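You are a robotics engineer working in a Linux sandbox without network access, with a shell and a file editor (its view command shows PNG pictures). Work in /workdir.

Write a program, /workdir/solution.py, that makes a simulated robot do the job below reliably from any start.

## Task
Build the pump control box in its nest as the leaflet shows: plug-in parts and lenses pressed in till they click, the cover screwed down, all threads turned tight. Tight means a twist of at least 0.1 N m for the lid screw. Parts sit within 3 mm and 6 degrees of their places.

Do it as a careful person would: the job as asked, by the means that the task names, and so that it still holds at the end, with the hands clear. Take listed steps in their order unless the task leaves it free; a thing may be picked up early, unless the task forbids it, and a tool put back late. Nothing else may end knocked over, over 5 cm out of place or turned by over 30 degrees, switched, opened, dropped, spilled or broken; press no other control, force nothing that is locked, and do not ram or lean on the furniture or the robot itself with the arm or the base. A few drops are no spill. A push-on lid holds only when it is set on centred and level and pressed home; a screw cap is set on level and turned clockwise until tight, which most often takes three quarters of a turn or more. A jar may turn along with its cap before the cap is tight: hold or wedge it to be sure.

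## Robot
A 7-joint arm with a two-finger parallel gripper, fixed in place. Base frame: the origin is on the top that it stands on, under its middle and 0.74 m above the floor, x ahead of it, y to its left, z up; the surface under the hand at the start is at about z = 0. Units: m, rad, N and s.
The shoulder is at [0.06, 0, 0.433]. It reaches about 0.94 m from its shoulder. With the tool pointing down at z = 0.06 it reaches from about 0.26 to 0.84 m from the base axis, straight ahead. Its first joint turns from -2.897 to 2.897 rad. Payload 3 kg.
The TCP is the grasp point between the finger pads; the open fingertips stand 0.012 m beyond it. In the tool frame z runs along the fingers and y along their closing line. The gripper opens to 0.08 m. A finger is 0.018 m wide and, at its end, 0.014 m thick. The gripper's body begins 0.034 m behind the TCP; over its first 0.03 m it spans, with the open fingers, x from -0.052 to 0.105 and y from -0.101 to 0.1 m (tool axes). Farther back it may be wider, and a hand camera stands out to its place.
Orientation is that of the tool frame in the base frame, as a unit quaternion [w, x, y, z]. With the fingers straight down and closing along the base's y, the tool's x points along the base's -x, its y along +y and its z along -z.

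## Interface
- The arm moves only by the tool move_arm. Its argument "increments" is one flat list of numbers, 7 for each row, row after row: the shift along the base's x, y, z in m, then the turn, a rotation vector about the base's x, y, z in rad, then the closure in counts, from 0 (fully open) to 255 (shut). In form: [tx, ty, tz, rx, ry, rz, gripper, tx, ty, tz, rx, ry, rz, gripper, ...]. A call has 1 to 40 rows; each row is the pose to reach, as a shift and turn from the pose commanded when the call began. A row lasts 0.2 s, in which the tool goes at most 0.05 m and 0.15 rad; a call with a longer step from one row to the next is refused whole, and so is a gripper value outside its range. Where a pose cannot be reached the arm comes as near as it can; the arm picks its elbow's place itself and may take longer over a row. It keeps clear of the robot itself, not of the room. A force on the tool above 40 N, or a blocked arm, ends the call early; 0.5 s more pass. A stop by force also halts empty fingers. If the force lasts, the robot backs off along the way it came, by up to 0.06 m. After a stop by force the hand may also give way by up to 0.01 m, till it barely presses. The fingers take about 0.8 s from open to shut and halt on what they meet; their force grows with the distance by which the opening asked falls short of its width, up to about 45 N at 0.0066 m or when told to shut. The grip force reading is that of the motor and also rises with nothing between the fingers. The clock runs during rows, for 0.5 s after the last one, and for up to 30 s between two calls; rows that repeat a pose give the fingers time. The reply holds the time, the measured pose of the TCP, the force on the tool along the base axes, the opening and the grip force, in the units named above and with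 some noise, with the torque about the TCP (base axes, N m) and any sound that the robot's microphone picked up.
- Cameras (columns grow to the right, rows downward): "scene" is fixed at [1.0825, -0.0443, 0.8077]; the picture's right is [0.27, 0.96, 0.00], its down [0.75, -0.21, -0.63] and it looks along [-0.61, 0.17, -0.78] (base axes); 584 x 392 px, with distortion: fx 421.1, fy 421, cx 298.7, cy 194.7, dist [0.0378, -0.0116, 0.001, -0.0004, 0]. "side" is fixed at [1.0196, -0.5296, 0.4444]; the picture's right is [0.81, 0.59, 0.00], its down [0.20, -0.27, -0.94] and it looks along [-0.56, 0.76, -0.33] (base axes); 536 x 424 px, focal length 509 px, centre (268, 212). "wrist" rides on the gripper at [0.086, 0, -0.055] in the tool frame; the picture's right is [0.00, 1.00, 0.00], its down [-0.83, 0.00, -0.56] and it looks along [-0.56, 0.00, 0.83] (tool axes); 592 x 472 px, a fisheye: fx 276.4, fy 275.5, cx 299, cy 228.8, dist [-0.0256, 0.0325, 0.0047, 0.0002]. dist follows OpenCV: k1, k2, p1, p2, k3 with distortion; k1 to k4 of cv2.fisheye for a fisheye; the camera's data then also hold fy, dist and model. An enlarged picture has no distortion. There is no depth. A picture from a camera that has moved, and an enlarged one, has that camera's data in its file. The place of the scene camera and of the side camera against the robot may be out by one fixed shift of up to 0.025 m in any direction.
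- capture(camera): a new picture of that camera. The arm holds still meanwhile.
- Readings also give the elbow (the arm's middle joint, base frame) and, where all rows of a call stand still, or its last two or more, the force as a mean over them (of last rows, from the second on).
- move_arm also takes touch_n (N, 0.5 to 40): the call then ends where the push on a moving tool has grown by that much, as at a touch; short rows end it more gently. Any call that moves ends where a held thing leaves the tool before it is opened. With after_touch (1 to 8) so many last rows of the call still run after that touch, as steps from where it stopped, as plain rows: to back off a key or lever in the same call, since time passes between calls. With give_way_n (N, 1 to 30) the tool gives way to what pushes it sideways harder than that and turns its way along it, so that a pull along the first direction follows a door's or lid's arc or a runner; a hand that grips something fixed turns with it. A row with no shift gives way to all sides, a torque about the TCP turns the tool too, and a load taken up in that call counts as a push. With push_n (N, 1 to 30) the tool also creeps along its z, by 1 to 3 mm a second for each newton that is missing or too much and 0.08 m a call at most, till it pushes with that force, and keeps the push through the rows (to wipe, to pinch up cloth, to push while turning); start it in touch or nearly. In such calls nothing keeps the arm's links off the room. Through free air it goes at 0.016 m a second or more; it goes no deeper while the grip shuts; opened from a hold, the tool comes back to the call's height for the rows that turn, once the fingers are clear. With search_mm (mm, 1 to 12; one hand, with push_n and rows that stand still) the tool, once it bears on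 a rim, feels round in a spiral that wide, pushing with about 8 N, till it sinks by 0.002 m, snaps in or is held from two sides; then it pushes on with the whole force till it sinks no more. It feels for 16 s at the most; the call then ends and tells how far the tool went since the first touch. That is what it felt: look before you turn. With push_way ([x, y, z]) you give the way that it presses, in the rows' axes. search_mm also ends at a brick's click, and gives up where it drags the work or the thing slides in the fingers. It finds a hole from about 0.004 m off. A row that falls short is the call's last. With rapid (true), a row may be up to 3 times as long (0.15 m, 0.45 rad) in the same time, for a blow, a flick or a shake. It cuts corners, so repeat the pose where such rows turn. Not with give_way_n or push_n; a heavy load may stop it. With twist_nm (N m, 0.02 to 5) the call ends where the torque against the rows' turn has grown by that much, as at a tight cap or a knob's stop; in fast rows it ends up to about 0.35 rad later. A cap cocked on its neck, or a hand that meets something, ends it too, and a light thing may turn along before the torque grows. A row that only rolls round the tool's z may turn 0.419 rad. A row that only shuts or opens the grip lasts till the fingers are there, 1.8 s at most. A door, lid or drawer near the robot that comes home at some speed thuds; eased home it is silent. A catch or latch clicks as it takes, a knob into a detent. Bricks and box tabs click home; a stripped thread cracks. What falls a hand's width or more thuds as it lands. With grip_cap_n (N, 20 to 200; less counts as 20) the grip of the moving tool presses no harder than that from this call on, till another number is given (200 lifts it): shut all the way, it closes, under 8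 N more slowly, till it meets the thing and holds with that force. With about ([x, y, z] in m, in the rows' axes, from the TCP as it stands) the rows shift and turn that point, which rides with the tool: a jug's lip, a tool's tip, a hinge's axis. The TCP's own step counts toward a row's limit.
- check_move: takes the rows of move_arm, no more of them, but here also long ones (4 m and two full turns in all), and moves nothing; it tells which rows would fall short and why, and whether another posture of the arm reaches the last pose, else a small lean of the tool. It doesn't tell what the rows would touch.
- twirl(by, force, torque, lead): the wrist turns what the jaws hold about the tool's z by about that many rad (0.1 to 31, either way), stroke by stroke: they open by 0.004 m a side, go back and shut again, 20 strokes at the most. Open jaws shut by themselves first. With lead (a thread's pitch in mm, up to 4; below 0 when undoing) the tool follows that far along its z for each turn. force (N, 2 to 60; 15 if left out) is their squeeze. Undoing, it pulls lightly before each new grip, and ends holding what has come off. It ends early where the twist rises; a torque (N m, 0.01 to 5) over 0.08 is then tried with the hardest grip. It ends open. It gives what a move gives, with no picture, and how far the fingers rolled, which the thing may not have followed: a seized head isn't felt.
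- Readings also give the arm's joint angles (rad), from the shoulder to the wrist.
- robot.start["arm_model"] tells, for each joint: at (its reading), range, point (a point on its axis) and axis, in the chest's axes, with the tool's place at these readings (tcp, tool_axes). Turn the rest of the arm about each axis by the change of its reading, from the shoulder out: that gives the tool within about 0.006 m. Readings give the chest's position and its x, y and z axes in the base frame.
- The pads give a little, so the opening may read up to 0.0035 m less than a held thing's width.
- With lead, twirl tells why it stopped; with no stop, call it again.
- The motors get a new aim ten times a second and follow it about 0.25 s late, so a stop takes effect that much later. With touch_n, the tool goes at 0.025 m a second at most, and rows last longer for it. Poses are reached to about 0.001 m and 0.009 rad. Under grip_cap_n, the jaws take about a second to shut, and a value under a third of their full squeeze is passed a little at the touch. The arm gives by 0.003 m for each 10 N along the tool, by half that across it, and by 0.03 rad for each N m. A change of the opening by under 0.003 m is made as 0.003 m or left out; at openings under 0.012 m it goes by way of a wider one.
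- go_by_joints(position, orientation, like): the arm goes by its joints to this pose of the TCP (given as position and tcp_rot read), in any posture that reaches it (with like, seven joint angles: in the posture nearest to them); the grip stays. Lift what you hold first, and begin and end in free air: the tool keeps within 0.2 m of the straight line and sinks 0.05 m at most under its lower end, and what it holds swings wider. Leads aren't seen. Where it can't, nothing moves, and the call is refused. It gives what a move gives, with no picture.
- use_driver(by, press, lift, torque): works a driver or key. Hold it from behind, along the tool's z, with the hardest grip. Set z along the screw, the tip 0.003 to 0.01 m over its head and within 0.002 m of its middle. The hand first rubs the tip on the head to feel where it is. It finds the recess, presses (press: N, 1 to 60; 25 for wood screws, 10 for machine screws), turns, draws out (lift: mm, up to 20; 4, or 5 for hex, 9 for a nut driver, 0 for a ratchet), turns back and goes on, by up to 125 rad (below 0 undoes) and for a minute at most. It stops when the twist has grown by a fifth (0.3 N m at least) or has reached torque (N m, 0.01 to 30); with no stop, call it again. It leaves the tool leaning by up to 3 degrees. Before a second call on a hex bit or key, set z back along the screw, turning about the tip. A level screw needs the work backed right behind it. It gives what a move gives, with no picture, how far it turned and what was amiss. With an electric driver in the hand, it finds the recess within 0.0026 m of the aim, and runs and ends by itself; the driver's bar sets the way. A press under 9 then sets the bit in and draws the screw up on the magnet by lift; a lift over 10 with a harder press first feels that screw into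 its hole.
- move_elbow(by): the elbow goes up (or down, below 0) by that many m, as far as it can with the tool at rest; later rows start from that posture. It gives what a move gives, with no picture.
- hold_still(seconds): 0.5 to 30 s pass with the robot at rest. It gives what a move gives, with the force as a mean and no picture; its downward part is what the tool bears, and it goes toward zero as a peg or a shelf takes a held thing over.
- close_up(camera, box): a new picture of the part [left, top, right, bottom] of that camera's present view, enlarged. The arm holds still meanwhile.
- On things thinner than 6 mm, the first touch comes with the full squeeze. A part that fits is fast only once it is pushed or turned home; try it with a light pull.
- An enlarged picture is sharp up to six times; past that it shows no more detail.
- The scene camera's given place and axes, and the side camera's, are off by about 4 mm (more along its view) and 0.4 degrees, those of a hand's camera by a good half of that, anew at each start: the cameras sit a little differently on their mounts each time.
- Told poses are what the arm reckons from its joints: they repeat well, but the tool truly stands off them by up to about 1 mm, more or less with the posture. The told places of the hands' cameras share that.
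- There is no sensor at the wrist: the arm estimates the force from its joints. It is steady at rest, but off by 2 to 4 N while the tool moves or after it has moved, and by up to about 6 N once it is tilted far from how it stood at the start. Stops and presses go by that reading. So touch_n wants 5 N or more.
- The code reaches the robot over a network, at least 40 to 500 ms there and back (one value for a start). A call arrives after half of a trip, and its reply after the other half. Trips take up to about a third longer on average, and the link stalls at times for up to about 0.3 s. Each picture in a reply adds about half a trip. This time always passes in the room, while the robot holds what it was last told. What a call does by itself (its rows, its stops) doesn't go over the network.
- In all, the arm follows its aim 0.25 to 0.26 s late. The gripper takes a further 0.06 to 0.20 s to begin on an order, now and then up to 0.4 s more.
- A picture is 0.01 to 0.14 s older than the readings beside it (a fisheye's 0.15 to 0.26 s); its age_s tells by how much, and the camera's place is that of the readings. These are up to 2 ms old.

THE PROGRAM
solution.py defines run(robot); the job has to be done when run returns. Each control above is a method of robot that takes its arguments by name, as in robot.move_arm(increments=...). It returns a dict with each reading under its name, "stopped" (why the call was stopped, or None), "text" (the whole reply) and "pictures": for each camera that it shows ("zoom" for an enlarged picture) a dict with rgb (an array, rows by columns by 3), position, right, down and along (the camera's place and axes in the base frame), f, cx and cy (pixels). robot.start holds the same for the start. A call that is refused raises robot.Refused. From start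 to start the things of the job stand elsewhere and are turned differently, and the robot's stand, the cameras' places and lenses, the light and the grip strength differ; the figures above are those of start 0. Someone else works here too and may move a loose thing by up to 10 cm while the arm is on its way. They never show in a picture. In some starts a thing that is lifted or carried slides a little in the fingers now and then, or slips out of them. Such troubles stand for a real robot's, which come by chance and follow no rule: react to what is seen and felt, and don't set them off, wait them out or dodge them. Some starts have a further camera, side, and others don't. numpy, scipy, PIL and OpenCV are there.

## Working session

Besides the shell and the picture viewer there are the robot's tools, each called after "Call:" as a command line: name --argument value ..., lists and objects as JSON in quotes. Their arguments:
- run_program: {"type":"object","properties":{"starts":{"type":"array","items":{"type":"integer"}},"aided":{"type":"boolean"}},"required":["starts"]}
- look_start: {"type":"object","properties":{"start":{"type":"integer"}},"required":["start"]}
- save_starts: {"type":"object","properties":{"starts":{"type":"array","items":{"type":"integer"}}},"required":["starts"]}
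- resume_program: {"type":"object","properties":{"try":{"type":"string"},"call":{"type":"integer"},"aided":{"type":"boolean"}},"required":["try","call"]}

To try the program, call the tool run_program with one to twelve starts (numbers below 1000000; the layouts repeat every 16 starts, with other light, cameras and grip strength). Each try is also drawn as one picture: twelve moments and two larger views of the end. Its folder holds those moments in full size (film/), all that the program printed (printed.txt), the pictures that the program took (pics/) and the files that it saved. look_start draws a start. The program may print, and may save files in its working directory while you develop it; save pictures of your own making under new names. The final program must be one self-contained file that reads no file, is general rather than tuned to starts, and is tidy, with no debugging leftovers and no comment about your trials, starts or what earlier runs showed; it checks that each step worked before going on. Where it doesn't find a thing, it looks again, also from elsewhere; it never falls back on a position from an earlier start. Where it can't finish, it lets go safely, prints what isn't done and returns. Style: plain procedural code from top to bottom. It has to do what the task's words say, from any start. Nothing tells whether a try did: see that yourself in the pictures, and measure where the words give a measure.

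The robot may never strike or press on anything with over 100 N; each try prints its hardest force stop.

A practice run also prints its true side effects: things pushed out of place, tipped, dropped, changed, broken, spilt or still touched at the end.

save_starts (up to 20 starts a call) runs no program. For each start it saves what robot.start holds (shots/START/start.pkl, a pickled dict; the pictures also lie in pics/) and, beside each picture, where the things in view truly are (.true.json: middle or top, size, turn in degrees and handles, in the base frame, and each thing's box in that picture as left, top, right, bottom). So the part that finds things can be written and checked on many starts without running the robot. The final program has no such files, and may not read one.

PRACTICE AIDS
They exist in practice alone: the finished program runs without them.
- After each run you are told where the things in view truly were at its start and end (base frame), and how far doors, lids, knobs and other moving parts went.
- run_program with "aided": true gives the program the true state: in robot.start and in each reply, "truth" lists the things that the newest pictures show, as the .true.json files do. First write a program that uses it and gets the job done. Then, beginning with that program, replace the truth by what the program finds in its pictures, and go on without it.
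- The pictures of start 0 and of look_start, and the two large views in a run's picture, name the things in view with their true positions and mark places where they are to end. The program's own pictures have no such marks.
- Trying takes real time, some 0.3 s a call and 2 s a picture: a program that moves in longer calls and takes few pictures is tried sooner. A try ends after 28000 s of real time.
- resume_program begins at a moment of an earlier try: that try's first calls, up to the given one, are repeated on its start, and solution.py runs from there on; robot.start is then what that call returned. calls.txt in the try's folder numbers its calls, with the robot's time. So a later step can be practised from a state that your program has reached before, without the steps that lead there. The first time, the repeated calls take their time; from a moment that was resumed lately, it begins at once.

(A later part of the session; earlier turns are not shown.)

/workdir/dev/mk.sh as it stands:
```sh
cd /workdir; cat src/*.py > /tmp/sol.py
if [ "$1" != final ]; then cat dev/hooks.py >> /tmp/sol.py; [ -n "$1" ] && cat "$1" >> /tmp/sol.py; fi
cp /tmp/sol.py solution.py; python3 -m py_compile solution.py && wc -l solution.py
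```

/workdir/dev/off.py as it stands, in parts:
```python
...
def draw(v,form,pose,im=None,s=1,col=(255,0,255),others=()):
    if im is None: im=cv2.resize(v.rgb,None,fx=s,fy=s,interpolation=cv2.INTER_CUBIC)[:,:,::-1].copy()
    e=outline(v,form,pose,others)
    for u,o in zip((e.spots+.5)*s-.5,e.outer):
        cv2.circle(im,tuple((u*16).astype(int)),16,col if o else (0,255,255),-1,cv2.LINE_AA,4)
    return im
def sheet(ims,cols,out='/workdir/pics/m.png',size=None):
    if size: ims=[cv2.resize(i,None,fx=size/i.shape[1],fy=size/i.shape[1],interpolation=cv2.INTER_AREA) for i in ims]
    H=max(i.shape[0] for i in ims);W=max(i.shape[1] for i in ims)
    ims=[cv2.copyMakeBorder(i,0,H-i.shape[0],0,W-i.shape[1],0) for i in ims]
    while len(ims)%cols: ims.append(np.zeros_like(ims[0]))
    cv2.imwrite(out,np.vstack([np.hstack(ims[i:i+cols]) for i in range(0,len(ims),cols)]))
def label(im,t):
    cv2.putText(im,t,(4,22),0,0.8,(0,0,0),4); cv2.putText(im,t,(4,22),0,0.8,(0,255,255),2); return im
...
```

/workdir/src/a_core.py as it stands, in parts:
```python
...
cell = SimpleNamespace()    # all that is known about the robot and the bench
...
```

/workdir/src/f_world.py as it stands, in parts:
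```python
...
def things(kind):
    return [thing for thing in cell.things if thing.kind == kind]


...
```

```bash
cd /workdir; cat src/f_world.py src/g_plan.py
```

```text
# ---------------------------------------------------------------- what lies where

KINDS = ["cover", "base", "leaflet", "board", "driver", "strip", "relay", "module", "motor plug", "mains plug",
         "fuse", "fuse", "grommet", "grommet", "grommet", "capacitor", "sensor plug",
         "green lens", "red lens", "screw", "screw"]
LATTICE = np.array(list(itertools.product(np.linspace(-1, 1, 5), repeat=3)))


def new_thing(number, kind):
    """sure: it was last seen at its pose; loose: it stands free; fallen: it may lie anyhow; done: it is built in;
    spoilt: the tool poses from which taking it went wrong."""
    return SimpleNamespace(number=number, kind=kind, form=SHAPES[kind], pose=None, seen_from=np.inf, sure=False,
                           loose=kind not in ("base", "strip", "driver", "leaflet"), fallen=False, done=False,
                           spoilt=[])


def things(kind):
    return [thing for thing in cell.things if thing.kind == kind]


def is_small(thing):
    return thing.form.radius < 50


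def middle_of(thing):
    return apply(thing.pose, thing.form.middle)


def obstacles(*skipped):
    """The solids and poses of all that stands about."""
    return [(STAND, np.eye(4))] + [(thing.form.solids, thing.pose) for thing in cell.things
                                   if thing.pose is not None and thing not in (cell.held, *skipped)]


def screens(view, thing):
    """All that may hide a thing in a view."""
    held = [(cell.held.form.solids, view.tool @ cell.grip)] if cell.held not in (None, thing) else []
    doubted = [other for other in cell.things if not other.sure]
    return obstacles(thing, *doubted) + held + [(hand_solids(view.gap), view.tool)]


def is_sharp(view, form, place):
    """Whether a shape at that place is within a view, and large enough there to be told."""
    ray = place - view.pose[:3, 3]
    return in_sight(view, place[None], ())[0] and form.radius * view.f[0] / norm(ray) > 26


def on_bench(place):
    x, y, _ = apply(inv(cell.base.pose), place) if cell.base.sure else (0, 0, 0)
    return -640 < x < 560 and -290 < y < 380 and norm(place[:2]) < 1050


def note_pose(thing, pose, view):
    """Takes a measured pose over, unless a nearer look has told the same."""
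    distance = norm(apply(pose, thing.form.middle) - view.pose[:3, 3])
    if not thing.sure or distance < 1.3 * thing.seen_from or norm(pose[:3, 3] - thing.pose[:3, 3]) > 5:
        thing.pose, thing.seen_from = pose, distance
    thing.sure = True


def recheck(view, thing):
    """Measures a thing anew. Gives whether it is still there, or None if the view can't tell."""
    if not is_sharp(view, thing.form, middle_of(thing)):
        return None
    others = screens(view, thing)
    result = fit([view], thing.form, thing.pose, (4, 4, 0, 0, 0, 4), (4, 3, 2, 1, 0.6, 0.6), others)
    if result.shown < 0.5:
        return None
    if result.support < 0.6 and is_small(thing):
        place = middle_of(thing) * [1, 1, 0]
        result = match(view, thing.form, place, 10, [shifted(thing.pose, -place)], others)
    if result.support < 0.5:
        return None if result.shown < 0.7 else False
    note_pose(thing, result.pose, view)
    return True


def unexplained(view, thing):
    """The pixels that have a thing's colour and belong to nothing that is known."""
    mask = (tint(view, thing.form.signs[0][0]) > 0.5).astype(np.uint8)
    if thing.form.colour == "grey":
        mask &= cv2.morphologyEx(view.soft[..., 1], cv2.MORPH_GRADIENT, np.ones((3, 3))) > 0.6
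    known = [(STAND, np.eye(4)), (hand_solids(view.gap), view.tool)]
    for other in cell.things:
        if other.sure:
            floor = thing.fallen and not is_small(other) and other.form.colour != thing.form.colour
            known.append((other.form.solids[int(floor):], view.tool @ cell.grip if other is cell.held else other.pose))
    for solids, T in known:
        for solid in solids:
            corners = apply(T, solid[:3] + (solid[3:6] + 2) * LATTICE)
            corners = corners[unit(corners - view.pose[:3, 3]) @ view.pose[:3, 2] > 0.15]
            if len(corners) > 2:
                cv2.fillConvexPoly(mask, cv2.convexHull(project(view, corners).astype(np.int32)), 0)
    return mask


def floor_under(view, spot, rise):
    """The place on the highest floor over which a pixel shows something, rise mm above it."""
    places = [ground(view, spot, rise) - rise * Z]
    for host in cell.things:
        if host.sure and host.kind in ("base", "board", "cover", "strip") and host is not cell.held:
            floor = host.form.solids[0]
            place = ground(view, spot, host.pose[2, 3] + floor[2] + floor[5] + rise) - rise * Z
            if (np.abs(apply(inv(host.pose), place) - floor[:3]) < floor[3:6])[:2].all():
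                places.append(place)
    return max(places, key=lambda place: place[2])


def seek(view, thing):
    """Looks for a thing among the patches of a view that nothing else explains."""
    form, others = thing.form, screens(view, thing)
    rests = form.rests if thing.fallen else form.rests[:1]
    rise = np.mean([apply(rest, form.middle)[2] for rest in rests])
    scale = view.f[0] / (1.2 * (view.pose[2, 3] - rise))
    if form.radius * scale < 20:
        return
    bridge = np.ones((int(0.15 * form.radius * scale) * 2 + 1,) * 2)
    mask = cv2.morphologyEx(unexplained(view, thing), cv2.MORPH_CLOSE, bridge)
    _, _, sizes, spots = cv2.connectedComponentsWithStats(mask)
    found = []
    for area, spot in zip(sizes[1:, cv2.CC_STAT_AREA], spots[1:]):
        place = floor_under(view, spot, rise) if thing.fallen else ground(view, spot, rise) - rise * Z
        area = area * (norm(place + rise * Z - view.pose[:3, 3]) / view.f[0]) ** 2
        if form.patch < area < 12 * form.radius ** 2 and on_bench(place) and is_sharp(view, form, place + rise * Z):
            result = match(view, form, place, 6 + form.radius * (0.8 if thing.fallen else 0.5), rests, others)
            signed = in_sight(view, apply(result.pose, form.signs[-1][1]), others).mean() > 0.5
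            if signed and result.shown > 0.5 and result.support > (0.68 if thing.sure else 0.58):
                found.append(result)
    if found:
        thing.sure = False
        note_pose(thing, max(found, key=lambda result: result.support).pose, view)
        if thing.kind == "strip":
            for part, x in zip(things("green lens") + things("red lens") + things("screw"), (0, 45, 90, 135)):
                part.pose, part.sure, part.loose = thing.pose @ at(x, 0, 4), True, False


def scan(view):
    """Checks the loose things that a view shows, and looks in it for those that are missing or have moved."""
    open_cases = []
    for thing in cell.things:
        if thing is not cell.held and (thing.loose or not thing.sure):
            there = recheck(view, thing) if thing.sure else False
            thing.sure = there is not False
            if there is False or (there is None and is_small(thing)):
                open_cases.append(thing)
    for thing in sorted(open_cases, key=lambda thing: thing.sure):
        if thing.fallen or thing.kind not in ("green lens", "red lens", "screw"):
            seek(view, thing)


# ---------------------------------------------------------------- room and reach

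def balls_along(profile, half_width):
    """Balls (x, y, z, radius) on a profile of (x, height over the TCP), drawn out along the tool's y."""
    corners = np.array(profile, float)
    line = np.unique(np.vstack([np.linspace(a, b, 2 + int(norm(b - a) / 12)) for a, b in zip(corners, corners[1:])]), axis=0)
    return [(x, y, -height, 2.5) for x, height in line for y in np.linspace(-half_width, half_width, int(half_width / 4.5))]


BODY = np.array([*balls_along([(-30, 100), (-30, 60), (-21, 44), (-13, 35), (13, 35), (21, 44), (30, 60), (30, 100)], 102),
                 *balls_along([(-53, 85), (-53, 44), (-28, 44)], 18),
                 *balls_along([(30, 75), (80, 47), (107, 63.5), (116, 87)], 20), (0, 0, -150, 62), (0, 0, -215, 75)])
FINGER = np.array([(x, share * np.interp(height, (6.3, 22.7), (14, 25.5)), -height, 0) for x in np.linspace(-9, 9, 5)
                   for height in (-12, -7, -1, 6, 10, 14, 18, 23, 29) for share in (0, 0.5, 1)])
HOVER = 55
PITCHES = np.radians([0, 10, -10, 20, -20, 28, -28, 34, -34, 45, 56])


def room_round(points, radii, skipped):
    """The least distance, up to 30 mm, between balls and what stands about."""
    least = 30.0
    for solids, T in obstacles(*skipped):
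        local = apply(inv(T), points)
        low, high = (solids[:, :3] - solids[:, 3:6]).min(0), (solids[:, :3] + solids[:, 3:6]).max(0)
        near = np.maximum(low - local, local - high).max(1) < radii + least
        if near.any():
            least = min(least, (depth_in(solids, local[near]) - radii[near]).min())
    return least


def hand_room(tool, opening, *skipped):
    finger = FINGER + [0, opening / 2, 0, 0]
    balls = np.r_[BODY, finger, finger * [1, -1, 1, 1]]
    points = apply(tool, balls[:, :3])
    over_bench = (points[:, 2] - balls[:, 3]).min()
    return min(room_round(points, balls[:, 3], skipped), 3 * over_bench)


def load_room(thing, pose):
    return room_round(apply(pose, thing.form.skin), np.zeros(len(thing.form.skin)), [thing])


def strain(tool):
    """Below zero where the arm takes a tool pose with ease, its elbow up."""
    roll = wrist_roll(tool)[0]
    flange = backed(tool, 207)[:3, 3] - cell.shoulder
    out = toward(heading(flange))
    outward, aside = np.arcsin(tool[:3, 2] @ out), np.arcsin(tool[:3, 2] @ np.cross(Z, out))
    far, high = norm(flange[:2]) - 88 * np.cos(outward), flange[2] - 88 * np.sin(outward)
    span = np.hypot(far, high)
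    forearm = np.arctan2(far, -high) - np.arccos(min((392.8 ** 2 + span ** 2 - 326.7 ** 2) / (2 * 392.8 * span), 1))
    bend = forearm - outward - 0.212
    return max((span - 706) / 200, (215 - span) / 200, -1.85 - roll, roll - 3.4, -0.48 - bend,
               abs(aside) - 0.3 - 1.2 * max(bend, 0))


def travel(goal, opening=None):
    """Goes to a tool pose by the lowest way that is clear, for the hand and for what it holds."""
    def room(tool):
        load = load_room(cell.held, tool @ cell.grip) if cell.held else 30
        return min(hand_room(tool, max(cell.gap, cell.opening)), load)

    def lifted(tool, height):
        return shifted(tool, max(height - tool[2, 3], 0) * Z)

    if opening is not None:
        cell.opening = opening
    start = cell.aim
    ease = max(0.05, strain(start), strain(goal)) + 0.01
    half = glide(start, goal, 10)
    half = half[len(half) // 2]
    detours = [[], *([shifted(half, out * toward(bearing(half[:3, 3])))] for out in (60, -60, 150))]
    exits = [start, shifted(start, 40 * toward(bearing(start[:3, 3])))]
    for need in (min(15, room(start) - 1.5, room(goal) - 1.5), 3):
        for height, first, detour in itertools.product(range(60, 401, 20), exits, detours):
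            corners = [first, *(lifted(T, height) for T in (first, *detour, goal)), goal]
            corners = [B for A, B in zip([start] + corners, corners) if apart(A, B) > 0.01]
            poses = [T for A, B in zip([start] + corners, corners) for T in glide(A, B, 18)]
            if all(strain(T) < ease for T in poses) and all(room(T) > need for T in poses[2::4] + poses):
                move(*corners, goal, step=30 if cell.held else 45)
                raise_elbow()
                if apart(cell.tool, goal) > 4:
                    move(goal, goal)
                if apart(cell.tool, goal) > 4:
                    raise Setback("the arm does not reach its pose")
                return
    raise Setback("there is no clear way for the hand")


def look_at(place, height, facing):
    """Brings the camera to see a place from above, looking about toward facing. Gives whether it could."""
    ring = place + 60 * np.array([toward(angle) for angle in range(6)])
    options = []
    for turn, slant in itertools.product(np.arange(-1.6, 3.3, 0.4), (0.36, 0.6, 0.15)):
        yaw = bearing(place) + turn
        tool = hand(place * [1, 1, 0] + (86 - slant * (height + 55 - place[2])) * toward(yaw) + height * Z, yaw)
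        if strain(tool) < 0 and hand_room(tool, cell.opening) > 15:
            eye = (tool @ cell.mount)[:3, 3]
            hidden = np.any([blocked(solids, apply(inv(T), ring), apply(inv(T), eye)).any(1)
                             for solids, T in obstacles() if solids[:, 2].max() > 90], 0)
            options.append((abs(wrap(yaw - facing)) + 3 * abs(slant - 0.36) + 3 * hidden.mean(), len(options), tool))
    if options:
        travel(min(options)[2])
    return bool(options)


# ---------------------------------------------------------------- choosing a grip

def posture(pose):
    """0 for a thing that stands upright, 1 for one that lies, 2 for one on its head."""
    return int(round(1 - pose[2, 2]))


def lowest(thing, pose):
    return apply(pose, thing.form.skin)[:, 2].min()


def pad_middle(height, pitch):
    """How far toward the hand from its tip a pitched pad has its middle, at a height over that tip."""
    slope = abs(np.sin(pitch)) + 1e-6
    return np.sign(pitch) * (height * slope + (np.clip(-height / slope, -9, 9) + 9) / 2) / np.cos(pitch)


def grips_for(thing, askew):
    """The ways to take a thing, the best first. Askew, the pads turn it square to themselves as they shut."""
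    form, R, lying = thing.form, thing.pose[:3, :3], posture(thing.pose) == 1
    solid = form.solids[form.handle]
    middle = apply(thing.pose, solid[:3])
    top, floor = middle[2] + abs(R[2]) @ solid[3:6], lowest(thing, thing.pose)
    if posture(thing.pose) == 2:
        top = floor + form.size[2]
    widths = form.size if is_small(thing) else 2 * solid[3:6]
    if form.repeat:
        ways = [(heading(R[:, k]) + side * np.pi / 2, widths[k]) for k in (0, 1) for side in (-1, 1)
                if abs(R[2, k]) < 0.7 and widths[k] < 60]
    else:
        ways = [(heading(R[:, 2]) + turn, widths[0]) for turn in np.arange(0, 6.2, np.pi if lying else np.pi / 12)]
    depths = form.overlaps if posture(thing.pose) == 0 else (min(top - floor, 22), min(top - floor, 22) - 4)
    errors = itertools.product((0, 0.25, -0.25, 0.5, -0.5) if form.repeat else (0,), (0, 0.18, -0.18, 0.35, -0.35))
    shifts = ([(aside, *error) for error in errors if any(error) for aside in (0, -8, 8)] if askew
              else [(aside, 0, 0) for aside in (0, -4, 4, -8, 8)])
    roll_now, grips = wrist_roll(cell.tool)[0], []
    for (yaw, width), pitch, depth, (aside, skew, tilt) in itertools.product(ways, PITCHES, depths, shifts):
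        length = 2 * abs(toward(yaw) @ R) @ solid[3:6]
        tips = max(top - depth, floor + 1.5 + 9 * abs(np.sin(pitch)))
        if abs(aside) > 0.31 * length * bool(form.repeat or lying) or (tilt and top - tips < 5 + width / 2 * abs(tilt)):
            continue
        touch = max(middle[2], floor + 4) if lying else (top + tips) / 2
        place = middle + (aside - pad_middle(touch - tips, pitch)) * toward(yaw)
        square = backed(hand([*place[:2], tips], yaw, pitch), 12)
        pivot = frame([*middle[:2], touch])
        tool = pivot @ frame(0, rot(skew * Z) @ rot(tilt * square[:3, 0])) @ inv(pivot) @ square
        if strain(tool) < 0 and strain(backed(tool, HOVER)) < 0:
            cost = (3 * abs(pitch) + 3 * abs(skew) + 6 * abs(tilt) + (depths[0] - depth) / 8 + abs(aside) / 5
                    + width / 8 + 8 * max(strain(tool) + 0.08, 0) + 0.15 * abs(wrist_roll(tool)[0] - roll_now)
                    + sum(2 / (1 + apart(tool, other) / 10) for other in thing.spoilt))
            grips.append(SimpleNamespace(cost=cost, tool=tool, width=width, depth=depth, hold=inv(square) @ thing.pose,
                                         span=width + length * abs(skew) + depth * abs(tilt), pitch=pitch, askew=askew))
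    return sorted(grips, key=lambda grip: grip.cost)


def seatings(thing, grip, host, seats):
    """The ways to put a thing into one of its seats. Some things may be let go a little short of it."""
    if grip.askew or np.arccos(min(-grip.hold[2, 2], 1)) > thing.form.lean:
        return []
    shorts = (0, 4, 8) if thing.kind == "screw" else (0, 5) if thing.form.clicks and grip.depth < 8 else (0,)
    return [SimpleNamespace(cost=short + 10 * rank, host=host, seat=seat, place=seat @ at(0, 0, 0, turn), short=short)
            for rank, seat in enumerate(seats) for short in shorts
            for turn in np.arange(0, 6.2, thing.form.repeat or np.pi / 12)]


def free_spots(thing):
    """Places on the bench in front of the nest with room all round, the nearest first."""
    spots = apply(cell.base.pose, [(x, y, 0) for x in range(-250, 351, 40) for y in (-150, -195)])
    spots = [spot for spot in spots if 350 < norm((spot - cell.shoulder)[:2]) < 580
             and room_round(spot[None] + 10 * Z, np.array([thing.form.radius]), [thing]) > 20]
    return sorted(spots, key=lambda spot: norm(spot - thing.pose[:3, 3]))


def stagings(thing, grip, spots, wanted):
    """The ways to set a thing down in the wanted posture, so that it is handy for the next grip."""
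    options = []
    for quarter, spare, turn in itertools.product((0, 1, -1), (0, 0.1, 0.2), np.arange(-2, 5) * np.pi / 4):
        pitch = grip.pitch + quarter * (np.pi / 2 - spare)
        pose = hand(np.zeros(3), turn, pitch) @ grip.hold
        foot = abs(toward(turn) @ pose[:3, :3]) @ (thing.form.size - 3) / thing.form.size[2]
        if (abs(pitch) > 1.1 or posture(pose) != wanted or spare > 0.55 * foot * abs(quarter)
                or (wanted == 1 and pose[0, 2] < 0.9) or (wanted == 2 and abs(np.sin(turn)) > 0.1)):
            continue
        pose = shifted(pose, -apply(pose, thing.form.middle) * [1, 1, 0] - lowest(thing, pose) * Z)
        options += [SimpleNamespace(cost=rank + 30 * spare, host=None, place=at(*spot, bearing(spot)) @ pose, short=0)
                    for rank, spot in enumerate(spots[:6])]
    return options


def release_width(width):
    return max(width + 3.3, 12.5)


def end_pose(way, hold, lift=0.0):
    """The tool pose that holds a thing lift mm over its place."""
    place = way.place if way.host is None else way.host.pose @ way.place
    return shifted(place, lift * Z) @ inv(hold)


def best_way(thing, grip, ways, need):
    """Of the ways to put a thing, the cheapest that is within reach and leaves the fingers room to open."""
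    ends = [(way, end_pose(way, grip.hold, way.short)) for way in ways]
    roll = wrist_roll(grip.tool)[0]
    for way, tool in sorted(ends, key=lambda end: end[0].cost + abs(wrist_roll(end[1])[0] - roll)):
        if strain(tool) < 0 and all(hand_room(T, release_width(grip.width), thing) > need for T in
                                    (tool, backed(tool, 12), backed(tool, 30), backed(tool, HOVER), shifted(tool, 25 * Z))):
            return way
    return None


def choose_grip(thing, host, seats):
    """A grip with room for the fingers, and where it takes the thing: to a seat if it can, else to a handier place."""
    def room_for(grip, need):
        return (all(hand_room(backed(grip.tool, back), grip.span + 2 * need + 4, thing) > need for back in (0, 12, 30, HOVER))
                and all(load_room(thing, backed(grip.tool, back) @ grip.hold) > 1 for back in (20, 38, HOVER)))

    spots, now = free_spots(thing), posture(thing.pose)
    postures = [wanted for wanted in (now - 1, now) if wanted >= (thing.kind == "screw")]
    for askew in (False, True) if is_small(thing) else (False,):
        grips = grips_for(thing, askew)
        for wanted, need, grip in itertools.product((None, *postures), (4, 2, 0.6), grips):
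            ways = seatings(thing, grip, host, seats) if wanted is None else stagings(thing, grip, spots, wanted)
            way = ways and room_for(grip, max(need, 1.5)) and best_way(thing, grip, ways, need)
            if way:
                grip.opening = grip.span + 2 * max(need, 1.5) + 4
                return grip, way
    return None, None
```

```bash
cd /workdir; cat src/h_job.py dev/hooks.py
```

```text
# ---------------------------------------------------------------- looking round

# Places to look at, in the nest's frame, and the way to look at each, in degrees.
WIDE_LOOKS = [(0, 200, 90), (-230, 60, 150), (-470, 90, 180), (310, 30, 0), (130, -130, 0), (-230, -130, 180)]
NEAR_LOOKS = [(330, -100, 0), (270, 70, 0), (140, -130, 0), (-200, -140, 180), (-20, -180, 90), (-230, 60, 150),
              (0, 0, 90), (0, 160, 90), (-420, -100, 180), (-470, 120, 180), (470, -130, 0), (450, 150, 0)]


def missing():
    return [thing for thing in cell.things if not thing.sure]


def ring_of_views(height, turns):
    """Pictures of the base from several sides."""
    middle, views = middle_of(cell.base), []
    for turn in turns:
        yaw = bearing(middle) + turn
        tool = hand(middle * [1, 1, 0] + (95 - 0.3 * height) * toward(yaw) + height * Z, yaw)
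        if strain(tool) < 0 and hand_room(tool, cell.opening) > 15:
            travel(tool)
            views.append(enlarge(middle, 135))
    return views


def calibrate(views):
    """Fits the base, either way round, and the camera's place on the hand to the pictures."""
    others = [(STAND, np.eye(4))]
    result = max((fit(views, cell.base.form, cell.base.pose @ at(0, 0, 0, turn), (5, 5, 0.3, 0, 0, 3), (6, 4, 3, 2, 1, 1, 0.6, 0.6),
                      others, eye_slack=(2, 2, 2, 0.1, 0.1, 0.1)) for turn in (0, np.pi)), key=lambda result: result.support)
    cell.base.sure = result.support > 0.6
    if cell.base.sure:
        cell.base.pose, cell.eye = result.pose, result.eye


def find_nest():
    """Sweeps over the bench till the base shows. Gives the pictures that confirmed it."""
    move(shifted(cell.aim, (380 - cell.aim[2, 3]) * Z))
    for distance, angle in itertools.product((420, 560), np.radians([15, -20, 50, -55, 85])):
        travel(hand(cell.shoulder * [1, 1, 0] + distance * toward(angle) + 380 * Z, angle))
        seek(capture(), cell.base)
        if cell.base.sure:
            views = ring_of_views(305, (-1.5, 0.8, 3.0))
            calibrate(views)
        if cell.base.sure:
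            return views
        cell.base.pose = None
    raise Setback("the base is not to be seen")


def look_round(looks, is_sought, radius=None, height=310):
    """Goes from look to look, and again from other sides, till nothing that is sought is missing."""
    for turn, (x, y, facing) in itertools.product((0, 100, -100), looks):
        if not any(map(is_sought, missing())):
            return
        place = apply(cell.base.pose, (x + 0.3 * turn, y, 0))
        if look_at(place, height, heading(cell.base.pose[:3, 0]) + np.radians(facing + turn)):
            scan(enlarge(place, radius) if radius else capture())
    lost = [thing.kind for thing in missing() if is_sought(thing)]
    if lost:
        raise Setback("not to be seen: " + ", ".join(lost))


def survey():
    views = find_nest()
    look_round(WIDE_LOOKS, lambda thing: not is_small(thing))
    look_round(NEAR_LOOKS, is_small, radius=150)
    calibrate(views + ring_of_views(130, (3.0, 1.5, 0, -1.5)))
    if not cell.base.sure:
        raise Setback("the base is not where it was seen")


def find(thing):
    """Looks for a thing round where it was last, from several sides, and then all over the bench."""
    place, facing = middle_of(thing) * [1, 1, 0], heading(-cell.tool[:3, 0])
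    for height, radius, turn in ((170, 110, 0), (170, 110, 1.6), (260, 150, 3.2), (170, 110, -1.6)):
        if not thing.sure and look_at(place, height, facing + turn):
            scan(enlarge(place, radius) if is_small(thing) else capture())
    thing.fallen |= not thing.sure
    looks = sorted(NEAR_LOOKS, key=lambda look: norm(apply(cell.base.pose, (*look[:2], 0)) - place))
    look_round(looks, lambda other: other is thing, radius=140 if is_small(thing) else None, height=250)


# ---------------------------------------------------------------- taking and putting

def view_for(thing, place):
    return enlarge(place, 85) if is_small(thing) else capture()


def shove_out(thing):
    """Pushes a thing out from under the robot's stand, with the fingertips behind its handle."""
    solid = thing.form.solids[thing.form.handle]
    options = []
    for side, flip, pitch, skew in itertools.product((1, -1), (0, np.pi), (0, 0.25, 0.5), (0, 0.3, -0.3)):
        out = side * thing.pose[:3, 1]
        tips = apply(thing.pose, solid[:3]) - (solid[4] + 13) * out - 2 * Z
        tool = backed(hand(tips + 7 * np.sin(pitch) * Z, heading(out) + flip, pitch * np.cos(flip)), 12)
        shift = 45 * toward(heading(out) + skew)
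        poses = [backed(tool, HOVER), backed(tool, 25), tool, shifted(tool, shift)]
        room = min(hand_room(T, 40, thing) for T in poses)
        if room > 3 and max(map(strain, poses)) < 0:
            gain = load_room(thing, shifted(thing.pose, shift + 40 * Z))
            options.append((-min(room, 10) - min(gain, 15) + 5 * pitch + 8 * abs(skew), len(options), poses))
    if not options:
        raise Setback("there is no room to take it")
    above, _, tool, end = min(options)[2]
    travel(above, 40)
    move(tool, step=5, touch_n=8)
    thing.pose = shifted(thing.pose, 0.9 * (end - tool)[:3, 3])
    move(end, step=5, touch_n=15)
    move(shifted(end, 0.1 * (tool - end)[:3, 3]), shifted(end, 0.1 * (tool - end)[:3, 3] + HOVER * Z), step=15)
    thing.sure = False
    find(thing)


def take(thing, host, seats):
    """Picks a thing up after a last look at it. Gives where it is to go."""
    looked_from = None
    for _ in range(8):
        grip, way = choose_grip(thing, host, seats)
        if grip is None and not is_small(thing):
            shove_out(thing)
            continue
        if grip is None:
            raise Setback("there is no room to take it")
        above = backed(grip.tool, HOVER)
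        if looked_from is not None and apart(looked_from, above) < 25:
            break
        travel(above, grip.opening)
        view, looked_from = view_for(thing, middle_of(thing)), above
        scan(view)
        thing.sure = thing.sure and (thing.loose or recheck(view, thing) is not False)
        if not thing.sure:
            find(thing)
    else:
        raise Setback("no grip holds good")
    thing.spoilt.append(grip.tool)
    cell.opening = grip.opening
    move(above, step=10)
    move(grip.tool, step=5, touch_n=8)
    if apart(cell.tool, grip.tool) > 3.5:
        raise Setback("the hand does not reach it")
    miss = apply(inv(grip.tool), cell.tool[:3, 3])
    set_fingers(0, grip_cap_n=thing.form.squeeze)
    if not -4 < cell.gap - grip.width < 2:
        raise Setback("the fingers have not found it")
    thing.spoilt.pop()
    cell.held, cell.grip, cell.width, thing.loose = thing, shifted(grip.hold, -miss * [1, 0, 1]), grip.width, True
    move(above, step=12)
    return way


def is_holding():
    return cell.held is not None and cell.opening == 0 and cell.gap > cell.width - 4


def let_go():
    """Opens the fingers a little and draws the hand back."""
    thing, cell.held = cell.held, None
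    thing.pose, thing.seen_from = cell.tool @ cell.grip, np.inf
    set_fingers(release_width(cell.width))
    move(backed(cell.aim, 12), step=4)
    move(backed(cell.aim, HOVER - 12), step=20)


def line_up(thing, way):
    """Measures the thing in the fingers and its host below in one picture, and brings it just over its place."""
    view = view_for(thing, apply(cell.tool, 45 * Z))
    hand_only = [(hand_solids(view.gap), view.tool)]
    result = max((fit([view], thing.form, view.tool @ shifted(cell.grip, slide * Z), (1, 0.3, 2, 0.3, 2, 0.3),
                      (3, 2, 1, 1, 0.6, 0.6), hand_only, view.tool[:3, :3]) for slide in (0, 4)), key=lambda result: result.support)
    if result.support > 0.5:
        cell.grip = inv(view.tool) @ result.pose
    result = fit([view], way.host.form, way.host.pose, (0.7, 0.7, 0.5, 0, 0, 0.4), (2, 1, 0.6, 0.6), screens(view, way.host))
    if result.support > 0.5 and result.shown > 0.15:
        way.host.pose = result.pose
    settle(end_pose(way, cell.grip, thing.form.entry + 3))


def standing_proud(way):
    """How far the thing in the fingers is from the bottom of its place."""
    return cell.tool[2, 3] - end_pose(way, cell.grip)[2, 3]


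def feel_in(thing, way):
    """Lowers a thing lightly into its seat, feeling round for the opening if it lands on the rim."""
    if thing.kind == "screw" and way.short:
        send(glide(cell.aim, end_pose(way, cell.grip, way.short), 2), touch_n=6)
    else:
        press(6)
    if standing_proud(way) > thing.form.entry - 1.5 and is_holding():
        press(9, rounds=1, search_mm=3)
    if not is_holding():
        raise Setback("it has left the fingers")
    if standing_proud(way) > thing.form.entry - 1.5:
        raise Setback("it does not go in")


def set_aside(thing, way):
    """Sets the thing in the fingers down on the bench, for a better grip."""
    tool = end_pose(way, cell.grip)
    travel(shifted(tool, HOVER * Z))
    move(shifted(tool, 9 * Z), step=12)
    if send(glide(cell.aim, shifted(tool, -1.0 * Z), 1.5), touch_n=5):
        send([shifted(cell.aim, 0.7 * Z)])
    let_go()
    up = thing.pose[2, :3]
    rest = max((np.where(up < 0, [-1, -1, 1], 1) * rest[2, :3] for rest in thing.form.rests), key=lambda rest: rest @ up)
    pose = frame(0, thing.pose[:3, :3] @ rot(swing(rest, up)))
    thing.pose = shifted(pose, (middle_of(thing) - apply(pose, thing.form.middle)) * [1, 1, 0] - lowest(thing, pose) * Z)


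# ---------------------------------------------------------------- building in

def height_over_seat(thing, seat):
    """Looks at a thing in its seat. Gives how far it stands over it, or None if it is not there."""
    view = view_for(thing, apply(seat, thing.form.middle))
    slack = (0.3, 0.3, 3, 0.5, 0.5, 0.5) if is_small(thing) else (1, 1, 2, 1, 1, 1)
    result = max((fit([view], thing.form, shifted(seat, lift * Z), slack, (2, 1.5, 1, 0.6, 0.6), screens(view, thing))
                  for lift in (0, 4)), key=lambda result: result.support)
    offsets = apply(result.pose, thing.form.skin) - apply(seat, thing.form.skin)
    if result.support < 0.45 or norm(offsets.mean(0)[:2]) > 2.5:
        return None
    if not is_small(thing):
        thing.pose = result.pose
    return offsets[:, 2].max() if not is_small(thing) else offsets[:, 2].mean()


def push_home(force):
    for push in (min(force, 16), force):
        if "snap" not in cell.heard:
            press(push, rounds=2)
    press(3, rounds=1)


def press_with_fingertips(thing, seat):
    top = apply(seat, thing.form.solids[thing.form.handle][:3]) * [1, 1, 0] + (seat[2, 3] + thing.form.size[2] + 12) * Z
    tools = [hand(top, heading(seat[:3, 0]) + turn * np.pi / 2) for turn in range(4)]
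    tool = min((T for T in tools if strain(T) < 0), key=lambda T: apart(T, cell.tool) / 100 - min(hand_room(T, 0, thing), 8))
    travel(shifted(tool, HOVER * Z), 0)
    settle(shifted(tool, 11 * Z))
    press(6)
    push_home(30 if thing.form.clicks else 15)
    move(shifted(tool, HOVER * Z), step=15)


def screw_down(thing, seat):
    """Turns the screw that stands in its hole till it is tight."""
    head = seat[:3, 3] + (thing.form.size[2] - thing.form.overlaps[0] + 12) * Z
    tool = hand(head, bearing(head) + np.clip(wrist_roll(cell.tool)[0], -0.5, 2.0))
    travel(shifted(tool, HOVER * Z), 19)
    settle(shifted(tool, 8 * Z))
    move(tool, step=2, touch_n=8)
    for _ in range(6):
        stop = str(note(cell.robot.twirl(by=25, force=20, torque=0.2, lead=1.0))["stopped"])
        cell.aim, cell.opening = cell.tool, cell.gap
        tight = "torque asked" in stop or "too hard" in stop
        if tight:
            break
    move(backed(cell.aim, HOVER), step=10)
    if not tight:
        raise Setback("it does not come tight")


def set_in(thing, way):
    """Puts the thing in the fingers into its seat and makes sure that it is home."""
    travel(end_pose(way, cell.grip, HOVER))
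    line_up(thing, way)
    seat, cell.heard = way.host.pose @ way.place, ""
    feel_in(thing, way)
    if not way.short:
        push_home(30 if thing.form.clicks else 3 if thing.kind == "screw" else 12)
    let_go()
    thing.pose, thing.loose = seat, False
    if thing.kind == "screw":
        screw_down(thing, seat)
        thing.pose = seat = shifted(seat, -4 * Z)
    for _ in range(3):
        proud = height_over_seat(thing, seat)
        if "snap" in cell.heard if thing.form.clicks else proud is not None and proud < 1.5:
            thing.done = True
            return
        if proud is None or thing.kind == "screw":
            break
        press_with_fingertips(thing, seat)
    thing.sure, thing.loose, thing.fallen = False, True, True
    raise Setback("it is not home")


def recover(thing):
    """After a setback: frees the hand, and gets clear of the work."""
    if cell.held and not is_holding():
        thing.pose, cell.held = cell.tool @ cell.grip, None
        thing.sure, thing.fallen = False, True
    if not cell.held and cell.opening == 0:
        set_fingers(cell.gap + 5)
    if cell.tool[2, 3] < 150:
        send(glide(cell.aim, backed(cell.aim, 40), 10))
    if cell.held:
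        grip = SimpleNamespace(tool=cell.tool, pitch=np.arcsin(cell.tool[2, 0]), hold=cell.grip, width=cell.width)
        way = best_way(thing, grip, stagings(thing, grip, free_spots(thing), posture(cell.tool @ cell.grip)), 1)
        if not way:
            raise Setback("there is no place to set it down")
        set_aside(thing, way)


def build_in(kind, host, seats):
    """Builds one thing of a kind into one of the free seats, which is then struck off."""
    thing = min((thing for thing in things(kind) if not thing.done),
                key=lambda thing: norm((thing.pose - host.pose @ seats[0])[:3, 3]))
    hindered = False
    for _ in range(12):
        try:
            if hindered:
                recover(thing)
            hindered = False
            if not thing.sure:
                find(thing)
            way = take(thing, host, seats)
            if way.host:
                set_in(thing, way)
                seats[:] = [seat for seat in seats if seat is not way.seat]
                return
            set_aside(thing, way)
        except Setback as trouble:
            print(f"{kind}: {trouble}")
            hindered = True
    raise Setback(f"the {kind} cannot be built in")


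def leaflet_steps():
    """In the leaflet's order: the kind of thing, what it goes into, and its seats there."""
    base, board, cover = (things(kind)[0] for kind in ("base", "board", "cover"))
    return [("grommet", base, [at(x, -74.5, 14) for x in (-46, 0, 46)]),
            ("board", base, [at(0, 8, 20)]),
            *((kind, board, [at(x, y, 2) for _, x, y in sockets])
              for kind, sockets in itertools.groupby(SOCKETS, lambda socket: socket[0])),
            ("cover", base, [at(0, 0, 32)]),
            ("screw", cover, [at(x, 0, 26) for x in (-86, 86)]),
            ("green lens", cover, [at(-26, -48, 36)]),
            ("red lens", cover, [at(26, -48, 36)])]


def begin(robot):
    picture = robot.start["pictures"]["wrist"]
    cell.robot, cell.heard, cell.held, cell.opening, cell.eye = robot, "", None, 80, np.eye(4)
    note(robot.start)
    cell.aim, cell.mount = cell.tool, inv(cell.tool) @ told_pose(picture)
    cell.shoulder = 1000 * np.array(robot.start["chest position"]) + 60 * X
    cell.lens = view_of(picture)
    pixels = picture["rgb"].reshape(-1, 3).astype(float)
    plain = pixels[(pixels.min(1) > 0.65 * pixels.max(1)) & (pixels.max(1) > 50) & (pixels.max(1) < 245)]
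    cell.grey = np.median(plain / plain[:, 1:2], 0)
    cell.things = [new_thing(number, kind) for number, kind in enumerate(KINDS)]
    cell.base = things("base")[0]


def run(robot):
    begin(robot)
    steps = leaflet_steps()
    try:
        survey()
        for kind, host, seats in steps:
            while seats:
                build_in(kind, host, seats)
        print("The box is built.")
    except (Setback, robot.Refused) as trouble:
        print(f"Stopped, as {trouble}. Not built in: {', '.join(kind for kind, _, seats in steps for _ in seats)}.")
    send(glide(cell.aim, shifted(cell.aim, max(200 - cell.aim[2, 3], 0) * Z), 20))


# ================================================================ development hooks
import pickle, time, sys, traceback, os
np.set_printoptions(precision=1, suppress=True, linewidth=200)
DEV = SimpleNamespace(n=0, t=0, calls=0, log=[], t0=time.time())
def P(*a): print('%4.0f c%d' % (DEV.t, DEV.calls), *a, flush=True)
def xyy(T): return np.array([*T[:3, 3], np.degrees(heading(T[:3, 0]))])
def six(T): return np.r_[T[:3, 3], np.degrees(rotvec(T[:3, :3]))]
_note = note
def note(r):
    DEV.t = r.get('t', DEV.t); DEV.calls += 1
    _note(r)
    if r.get('stopped') or r.get('heard'): P('   >>', str(r.get('stopped'))[:150], r.get('heard') or '', cell.tool[:3, 3], 'gap %.1f' % cell.gap, cell.force)
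    return r
def state():
    ix = lambda t: None if t is None else t.number
    return dict(things=[{k: v for k, v in vars(t).items() if k != 'form'} for t in getattr(cell, 'things', [])], held=ix(cell.held),
                **{k: getattr(cell, k, None) for k in ('eye', 'grey', 'grip', 'width', 'opening', 'aim', 'mount', 'tool', 'gap')})
_view_of = view_of
def view_of(p):
    v = _view_of(p); DEV.n += 1; v.n = DEV.calls - 1
    cv2.imwrite('v%03d.png' % v.n, v.rgb[:, :, ::-1])
    pickle.dump(({k: x for k, x in vars(v).items() if k not in ('soft', 'tints', 'rgb')}, state()), open('v%03d.pkl' % v.n, 'wb'))
    return v
def wrapf(name, show):
    f = globals()[name]
    def g(*a, **k):
        t = time.process_time(); r = f(*a, **k); s = show(r, *a, **k)
        if s is not None: P(name, s, '(%.1fs)' % (time.process_time() - t) if time.process_time() - t > 1.5 else '')
        return r
    globals()[name] = g
_fit = fit
def fit(views, form, pose, *a, **k):
    r = _fit(views, form, pose, *a, **k)
    who = sys._getframe(1); who = who.f_back if who.f_code.co_name == '<genexpr>' else who
    if who.f_code.co_name not in ('match', 'recheck'):
        P('   fit', who.f_code.co_name, [n for n in SHAPES if SHAPES[n] is form][0], 'v%d' % views[0].n, '%.2f/%.2f' % (r.support, r.shown), six(inv(pose) @ r.pose))
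    return r
_scan = scan
def scan(v):
    t = time.process_time(); old = {x.number: (x.sure, x.pose) for x in cell.things}; _scan(v); o = []
    for x in cell.things:
        s, p = old[x.number]
        if s and not x.sure: o.append('LOST ' + x.kind)
        elif x.sure and (not s or norm((p - x.pose)[:3, 3]) > 3): o.append(('MOVED ' if s else '') + x.kind + str(xyy(x.pose).round().astype(int)) + ('' if posture(x.pose) == 0 or x.kind == 'leaflet' else ' P%d' % posture(x.pose)))
    if o or time.process_time() - t > 3: P('scan v%d' % v.n, '; '.join(o), '(%.1fs)' % (time.process_time() - t))
wrapf('calibrate', lambda r, v: f'{len(v)} base {xyy(cell.base.pose)} eye {cell.eye[:3, 3]} {np.degrees(rotvec(cell.eye[:3, :3])).round(2).tolist()} mounts {np.array([(inv(w.tool) @ w.told)[:3, 3] for w in v[:3]]).ravel()}')
wrapf('choose_grip', lambda r, t, h, s: 'none' if r[0] is None else f'{t.kind} at {xyy(t.pose)} yaw {np.degrees(heading(-r[0].tool[:3, 0])):.0f} pitch {np.degrees(r[0].pitch):.0f} w {r[0].width:.0f} d {r[0].depth:.0f} open {r[0].opening:.0f} askew {r[0].askew} final {bool(r[1].host)} short {r[1].short}')
wrapf('press', lambda r, f, **k: f'{f} {k or ""} z {cell.tool[:3, 3]} F {cell.force}')
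wrapf('feel_in', lambda r, t, w: f'proud {standing_proud(w):.1f}')
wrapf('take', lambda r, *a: f'gap {cell.gap:.1f}')
wrapf('height_over_seat', lambda r, *a: str(r if r is None else round(r, 1)))
_build_in = build_in
def build_in(kind, host, seat):
    pickle.dump(state(), open('s%03d.pkl' % (DEV.calls - 1), 'wb')); P('====', kind, 'real %.0f' % (time.time() - DEV.t0)); _build_in(kind, host, seat)
_run = run
def run(robot):
    try: _run(robot)
    except Exception: traceback.print_exc(file=sys.stdout)
    P('END real %.0f' % (time.time() - DEV.t0))
```

```bash
cd /workdir; sh dev/mk.sh; cat dev/off.py | head -60
```

```text
1423 solution.py
import sys,glob,pickle,time,os
G=globals()
for f in sorted(glob.glob('/workdir/src/[a-z]_*.py')): exec(compile(open(f).read(),f,'exec'),G)
np.set_printoptions(precision=2,suppress=True,linewidth=170)
cell.mount=frame((86, 0, -55), np.array([[0, 1, 0], [-0.8269, 0, -0.5624], [-0.5624, 0, 0.8269]]).T); cell.eye=np.eye(4); cell.shoulder=np.array([60.,0,433])
def V(s,n):
    v=pickle.load(open(f'/workdir/data/{s}/{n}.pkl' if not n.startswith('/') else n,'rb')); v.pose=v.told@cell.eye; v.soft=cv2.GaussianBlur(np.sqrt(v.rgb.astype(np.float32)),(0,0),0.8); v.tints={}; v.name=n; return v
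def TRUTH(s): return pickle.load(open(f'/workdir/data/{s}/truth.pkl','rb'))
NAMES={'cable grommet':'grommet','control board':'board','control box cover':'cover','fuse carrier':'fuse','motor relay':'relay','program module':'module','plug-in capacitor':'capacitor','green lamp lens':'green lens','red lamp lens':'red lens','lid screw':'screw'}
def tpose(t):
    c=np.array(t['centre'])*1000; k=NAMES.get(t['name'],t['name']); return k,at(c[0],c[1],4 if k in('screw','green lens','red lens') else 0,np.radians(t['yaw']))
def draw(v,form,pose,im=None,s=1,col=(255,0,255),others=()):
    if im is None: im=cv2.resize(v.rgb,None,fx=s,fy=s,interpolation=cv2.INTER_CUBIC)[:,:,::-1].copy()
    e=outline(v,form,pose,others)
    for u,o in zip((e.spots+.5)*s-.5,e.outer):
        cv2.circle(im,tuple((u*16).astype(int)),16,col if o else (0,255,255),-1,cv2.LINE_AA,4)
    return im
def sheet(ims,cols,out='/workdir/pics/m.png',size=None):
    if size: ims=[cv2.resize(i,None,fx=size/i.shape[1],fy=size/i.shape[1],interpolation=cv2.INTER_AREA) for i in ims]
    H=max(i.shape[0] for i in ims);W=max(i.shape[1] for i in ims)
    ims=[cv2.copyMakeBorder(i,0,H-i.shape[0],0,W-i.shape[1],0) for i in ims]
    while len(ims)%cols: ims.append(np.zeros_like(ims[0]))
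    cv2.imwrite(out,np.vstack([np.hstack(ims[i:i+cols]) for i in range(0,len(ims),cols)]))
def label(im,t):
    cv2.putText(im,t,(4,22),0,0.8,(0,0,0),4); cv2.putText(im,t,(4,22),0,0.8,(0,255,255),2); return im
def xyy(T): return np.array([*T[:3,3],np.degrees(heading(T[:3,0]))])

def balance(s):
    flat=V(s,'sw2').rgb.reshape(-1,3).astype(float); plain=flat[(flat.min(1)>0.65*flat.max(1))&(flat.max(1)>50)&(flat.max(1)<245)]
    cell.grey=np.median(plain/plain[:,1:2],0)
def ortho(v,F,x0,x1,y0,y1,res,step=10):
    a,b=np.meshgrid(np.arange(x0,x1,res),np.arange(y1,y0,-res)); uv=project(v,apply(F,np.stack([a,b,0*a],-1))).astype(np.float32)
    im=cv2.remap(v.rgb,uv,None,cv2.INTER_CUBIC)[:,:,::-1].copy()
    for x in range(-2000,2000,step):
        if x0<x<x1:
            cv2.putText(im,str(x),(int((x-x0)/res)-12,12),0,0.35,(0,255,255),1) if x%(2*step)==0 else 0
            for y in range(-2000,2000,step):
                if y0<y<y1:
                    cv2.circle(im,(int(round((x-x0)/res)),int(round((y1-y)/res))),1,(255,0,255),-1)
                    if x-step<=x0 and y%(2*step)==0: cv2.putText(im,str(y),(0,int((y1-y)/res)+4),0,0.35,(0,255,255),1)
    return im
def tune(build,p,steps,cases,rounds=3,slack=(3,3,0,0,0,3),reaches=(1.5,.8,.8)):
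    # cases: list of (start,[views],pose,eye)
    p=dict(p)
    def val(p,upd=False):
        f=build(**p); o=[]
        for c in cases:
            cell.eye,cell.grey=c['eye'],c['grey']; r=fit(c['views'],f,c['pose'],slack,reaches,c.get('others',())); o.append(r.support)
            if upd: c['pose']=r.pose
        return np.mean(o)
    val(p,True); best=val(p,True); print('start',round(best,4))
    for k in range(rounds):
        for n,h in steps.items():
            h=h/2**k
            for it in range(5):
                a,b=val({**p,n:p[n]-h}),val({**p,n:p[n]+h})
                if max(a,b)<=best: break
                p[n]+=h if b>a else -h; val(p,True); best=val(p)
        print(round(best,4),{n:round(v,2) for n,v in p.items()})
    return p
```

Call:
run_program --starts '[2]'

```text
start 2: the program ran to its end; ended at 75 s after 34 calls; force stops 0; side effects: none; picture: runs/020_start2/film.png
truly, at the start (base frame, m): cable grommet middle [0.401, 0.135, 0.009], turned -35.0 degrees; cable grommet middle [0.255, 0.172, 0.009], turned 11.0 degrees; cable grommet middle [0.191, 0.127, 0.009], turned -12.0 degrees; control board middle [0.232, 0.275, 0.014], turned 0.0 degrees; control box cover middle [0.008, 0.404, 0.029], turned 12.0 degrees; mains plug middle [0.611, 0.164, 0.013], turned -24.0 degrees; motor plug middle [0.668, 0.192, 0.013], turned 26.0 degrees; sensor plug middle [0.628, 0.05, 0.013], turned -16.0 degrees; fuse carrier middle [0.684, 0.123, 0.012], turned 16.0 degrees; fuse carrier middle [0.844, 0.099, 0.012], turned 18.0 degrees; motor relay middle [0.607, 0.252, 0.018], turned -11.0 degrees; program module middle [0.614, 0.124, 0.016], turned 9.0 degrees; plug-in capacitor middle [0.76, 0.23, 0.022], turned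 -16.0 degrees; green lamp lens middle [0.625, 0.3, 0.014], turned 0.0 degrees; red lamp lens middle [0.67, 0.3, 0.014], turned 0.0 degrees; lid screw middle [0.715, 0.3, 0.016], turned 0.0 degrees
truly, at the end (base frame, m): cable grommet middle [0.401, 0.135, 0.009], turned -35.0 degrees; cable grommet middle [0.255, 0.172, 0.009], turned 11.0 degrees; cable grommet middle [0.191, 0.127, 0.009], turned -12.0 degrees; control board middle [0.232, 0.275, 0.014], turned 0.0 degrees; control box cover middle [0.008, 0.404, 0.029], turned 12.0 degrees; mains plug middle [0.611, 0.164, 0.013], turned -24.0 degrees; motor plug middle [0.668, 0.192, 0.013], turned 26.0 degrees; sensor plug middle [0.628, 0.05, 0.013], turned -16.0 degrees; fuse carrier middle [0.684, 0.123, 0.012], turned 16.0 degrees; fuse carrier middle [0.844, 0.099, 0.012], turned 18.0 degrees; motor relay middle [0.607, 0.252, 0.018], turned -11.0 degrees; program module middle [0.614, 0.124, 0.016], turned 9.0 degrees; plug-in capacitor middle [0.76, 0.23, 0.022], turned -16.0 degrees; green lamp lens middle [0.625, 0.3, 0.014], turned 0.0 degrees; red lamp lens middle [0.67, 0.3, 0.014], turned 0.0 degrees; lid screw middle [0.715, 0.3, 0.016], turned 0.0 degrees
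  22 c12    fit calibrate base v7 0.41/1.00 [ 5.3  0.6 -0.1  0.   0.   0.4]
  22 c12    fit calibrate base v7 0.42/1.00 [-5.3 -3.3 -0.1  0.   0.   0.4]
  22 c12 calibrate 3 base [444.3 256.1   0.   -0.5] eye [0. 0. 0.] [0.0, 0.0, 0.0] mounts [ 85.8  -0.8 -55.6  85.9   0.6 -55.4  84.8  -0.2 -55.1] 
Stopped, as the base is not to be seen. Not built in: grommet, grommet, grommet, board, relay, capacitor, module, fuse, fuse, sensor plug, motor plug, mains plug, cover, screw, screw, green lens, red lens.
  75 c35 END real 53
```

```bash
cd /workdir; sed -n 60,200p dev/off.py; ls runs/020_start2 | head -30
cat >> dev/off.py <<'E'

def load(run,n,restore=True):
    d=sorted(glob.glob(f'/workdir/runs/{run:03d}_*'))[0] if isinstance(run,int) else run
    vv,st=pickle.load(open(f'{d}/v{n:03d}.pkl','rb')); v=SimpleNamespace(**vv)
    v.rgb=cv2.imread(f'{d}/v{n:03d}.png')[:,:,::-1].copy(); v.soft=cv2.GaussianBlur(np.sqrt(v.rgb.astype(np.float32)),(0,0),0.8); v.tints={}
    if restore: put(st)
    return v
def put(st):
    for k,x in st.items():
        if k not in('things','held') and x is not None: setattr(cell,k,x)
    cell.things=[SimpleNamespace(**t,form=SHAPES[t['kind']]) for t in st['things']]
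    cell.held=None if st['held'] is None else cell.things[st['held']]
    if cell.things: cell.base=things('base')[0]
def known(v,s=1):
    im=cv2.resize(v.rgb,None,fx=s,fy=s,interpolation=cv2.INTER_CUBIC)[:,:,::-1].copy()
    for t in cell.things:
        if t.pose is not None: draw(v,t.form,v.tool@cell.grip if t is cell.held else t.pose,im,s,(255,0,255) if t.sure else (0,0,255))
    return label(im,'v%d'%v.n)
E
cat > dev/sv.py <<'E'
exec(open('/workdir/dev/off.py').read())
run=int(sys.argv[1]); raw='r' in sys.argv; ns=[int(a) for a in sys.argv[2:] if a!='r']; ims=[]
for n in ns:
    v=load(run,n); ims.append(label(v.rgb[:,:,::-1].copy(),'v%d'%n) if raw else known(v))
sheet(ims,min(len(ns),2 if len(ns) in(2,4) else 3),size=None if len(ns)==1 else 700 if len(ns) in (2,4) else 560)
E
python3 dev/sv.py 20 7 9 11 5
```

```text
    return p
def case(s,names,pose):
    EY=pickle.load(open('/workdir/dev/eyes.pkl','rb')); cell.eye=EY[s][0]; balance(s)
    return dict(views=[V(s,n) for n in names],pose=pose,eye=cell.eye,grey=cell.grey,s=s)
def fresh():
    cell.things=[new_thing(*it) for it in enumerate(KINDS)]; cell.base=things('base')[0]; cell.held=None
def drawall(v):
    im=None
    for t in cell.things:
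        if t.sure and t is not cell.held: im=draw(v,t.form,t.pose,im,others=screens(v,t))
    return im if im is not None else v.rgb[:,:,::-1].copy()
calls.txt
film
film.png
pics
printed.txt
solution.py
v000.pkl
v000.png
v003.pkl
v003.png
v005.pkl
v005.png
v007.pkl
v007.png
v009.pkl
v009.png
v011.pkl
v011.png
v015.pkl
v015.png
v017.pkl
v017.png
v021.pkl
v021.png
v023.pkl
v023.png
v025.pkl
v025.png
v027.pkl
v027.png
```

```bash
cd /workdir; python3 dev/sv.py 20 7 9 11 5; cut -c1-200 runs/020_start2/calls.txt | head -20; cat runs/020_start2/printed.txt | cut -c1-200
```

```text
1 1.7 s move_arm
2 4.3 s move_arm
3 4.4 s capture
4 8.2 s move_arm
5 8.3 s capture
6 11.8 s move_arm
7 11.9 s close_up
8 16.8 s move_arm
9 16.9 s close_up
10 21.6 s move_arm
11 21.7 s close_up
12 27.0 s move_arm
13 28.1 s move_arm
14 29.5 s move_elbow
15 29.6 s capture
16 35.7 s move_arm
17 35.9 s capture
18 41.0 s move_arm
19 42.0 s move_arm
20 43.1 s move_elbow
  22 c12    fit calibrate base v7 0.41/1.00 [ 5.3  0.6 -0.1  0.   0.   0.4]
  22 c12    fit calibrate base v7 0.42/1.00 [-5.3 -3.3 -0.1  0.   0.   0.4]
  22 c12 calibrate 3 base [444.3 256.1   0.   -0.5] eye [0. 0. 0.] [0.0, 0.0, 0.0] mounts [ 85.8  -0.8 -55.6  85.9   0.6 -55.4  84.8  -0.2 -55.1] 
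Stopped, as the base is not to be seen. Not built in: grommet, grommet, grommet, board, relay, capacitor, module, fuse, fuse, sensor plug, motor plug, mains plug, cover, screw, screw, green lens, red 
  75 c35 END real 53
```

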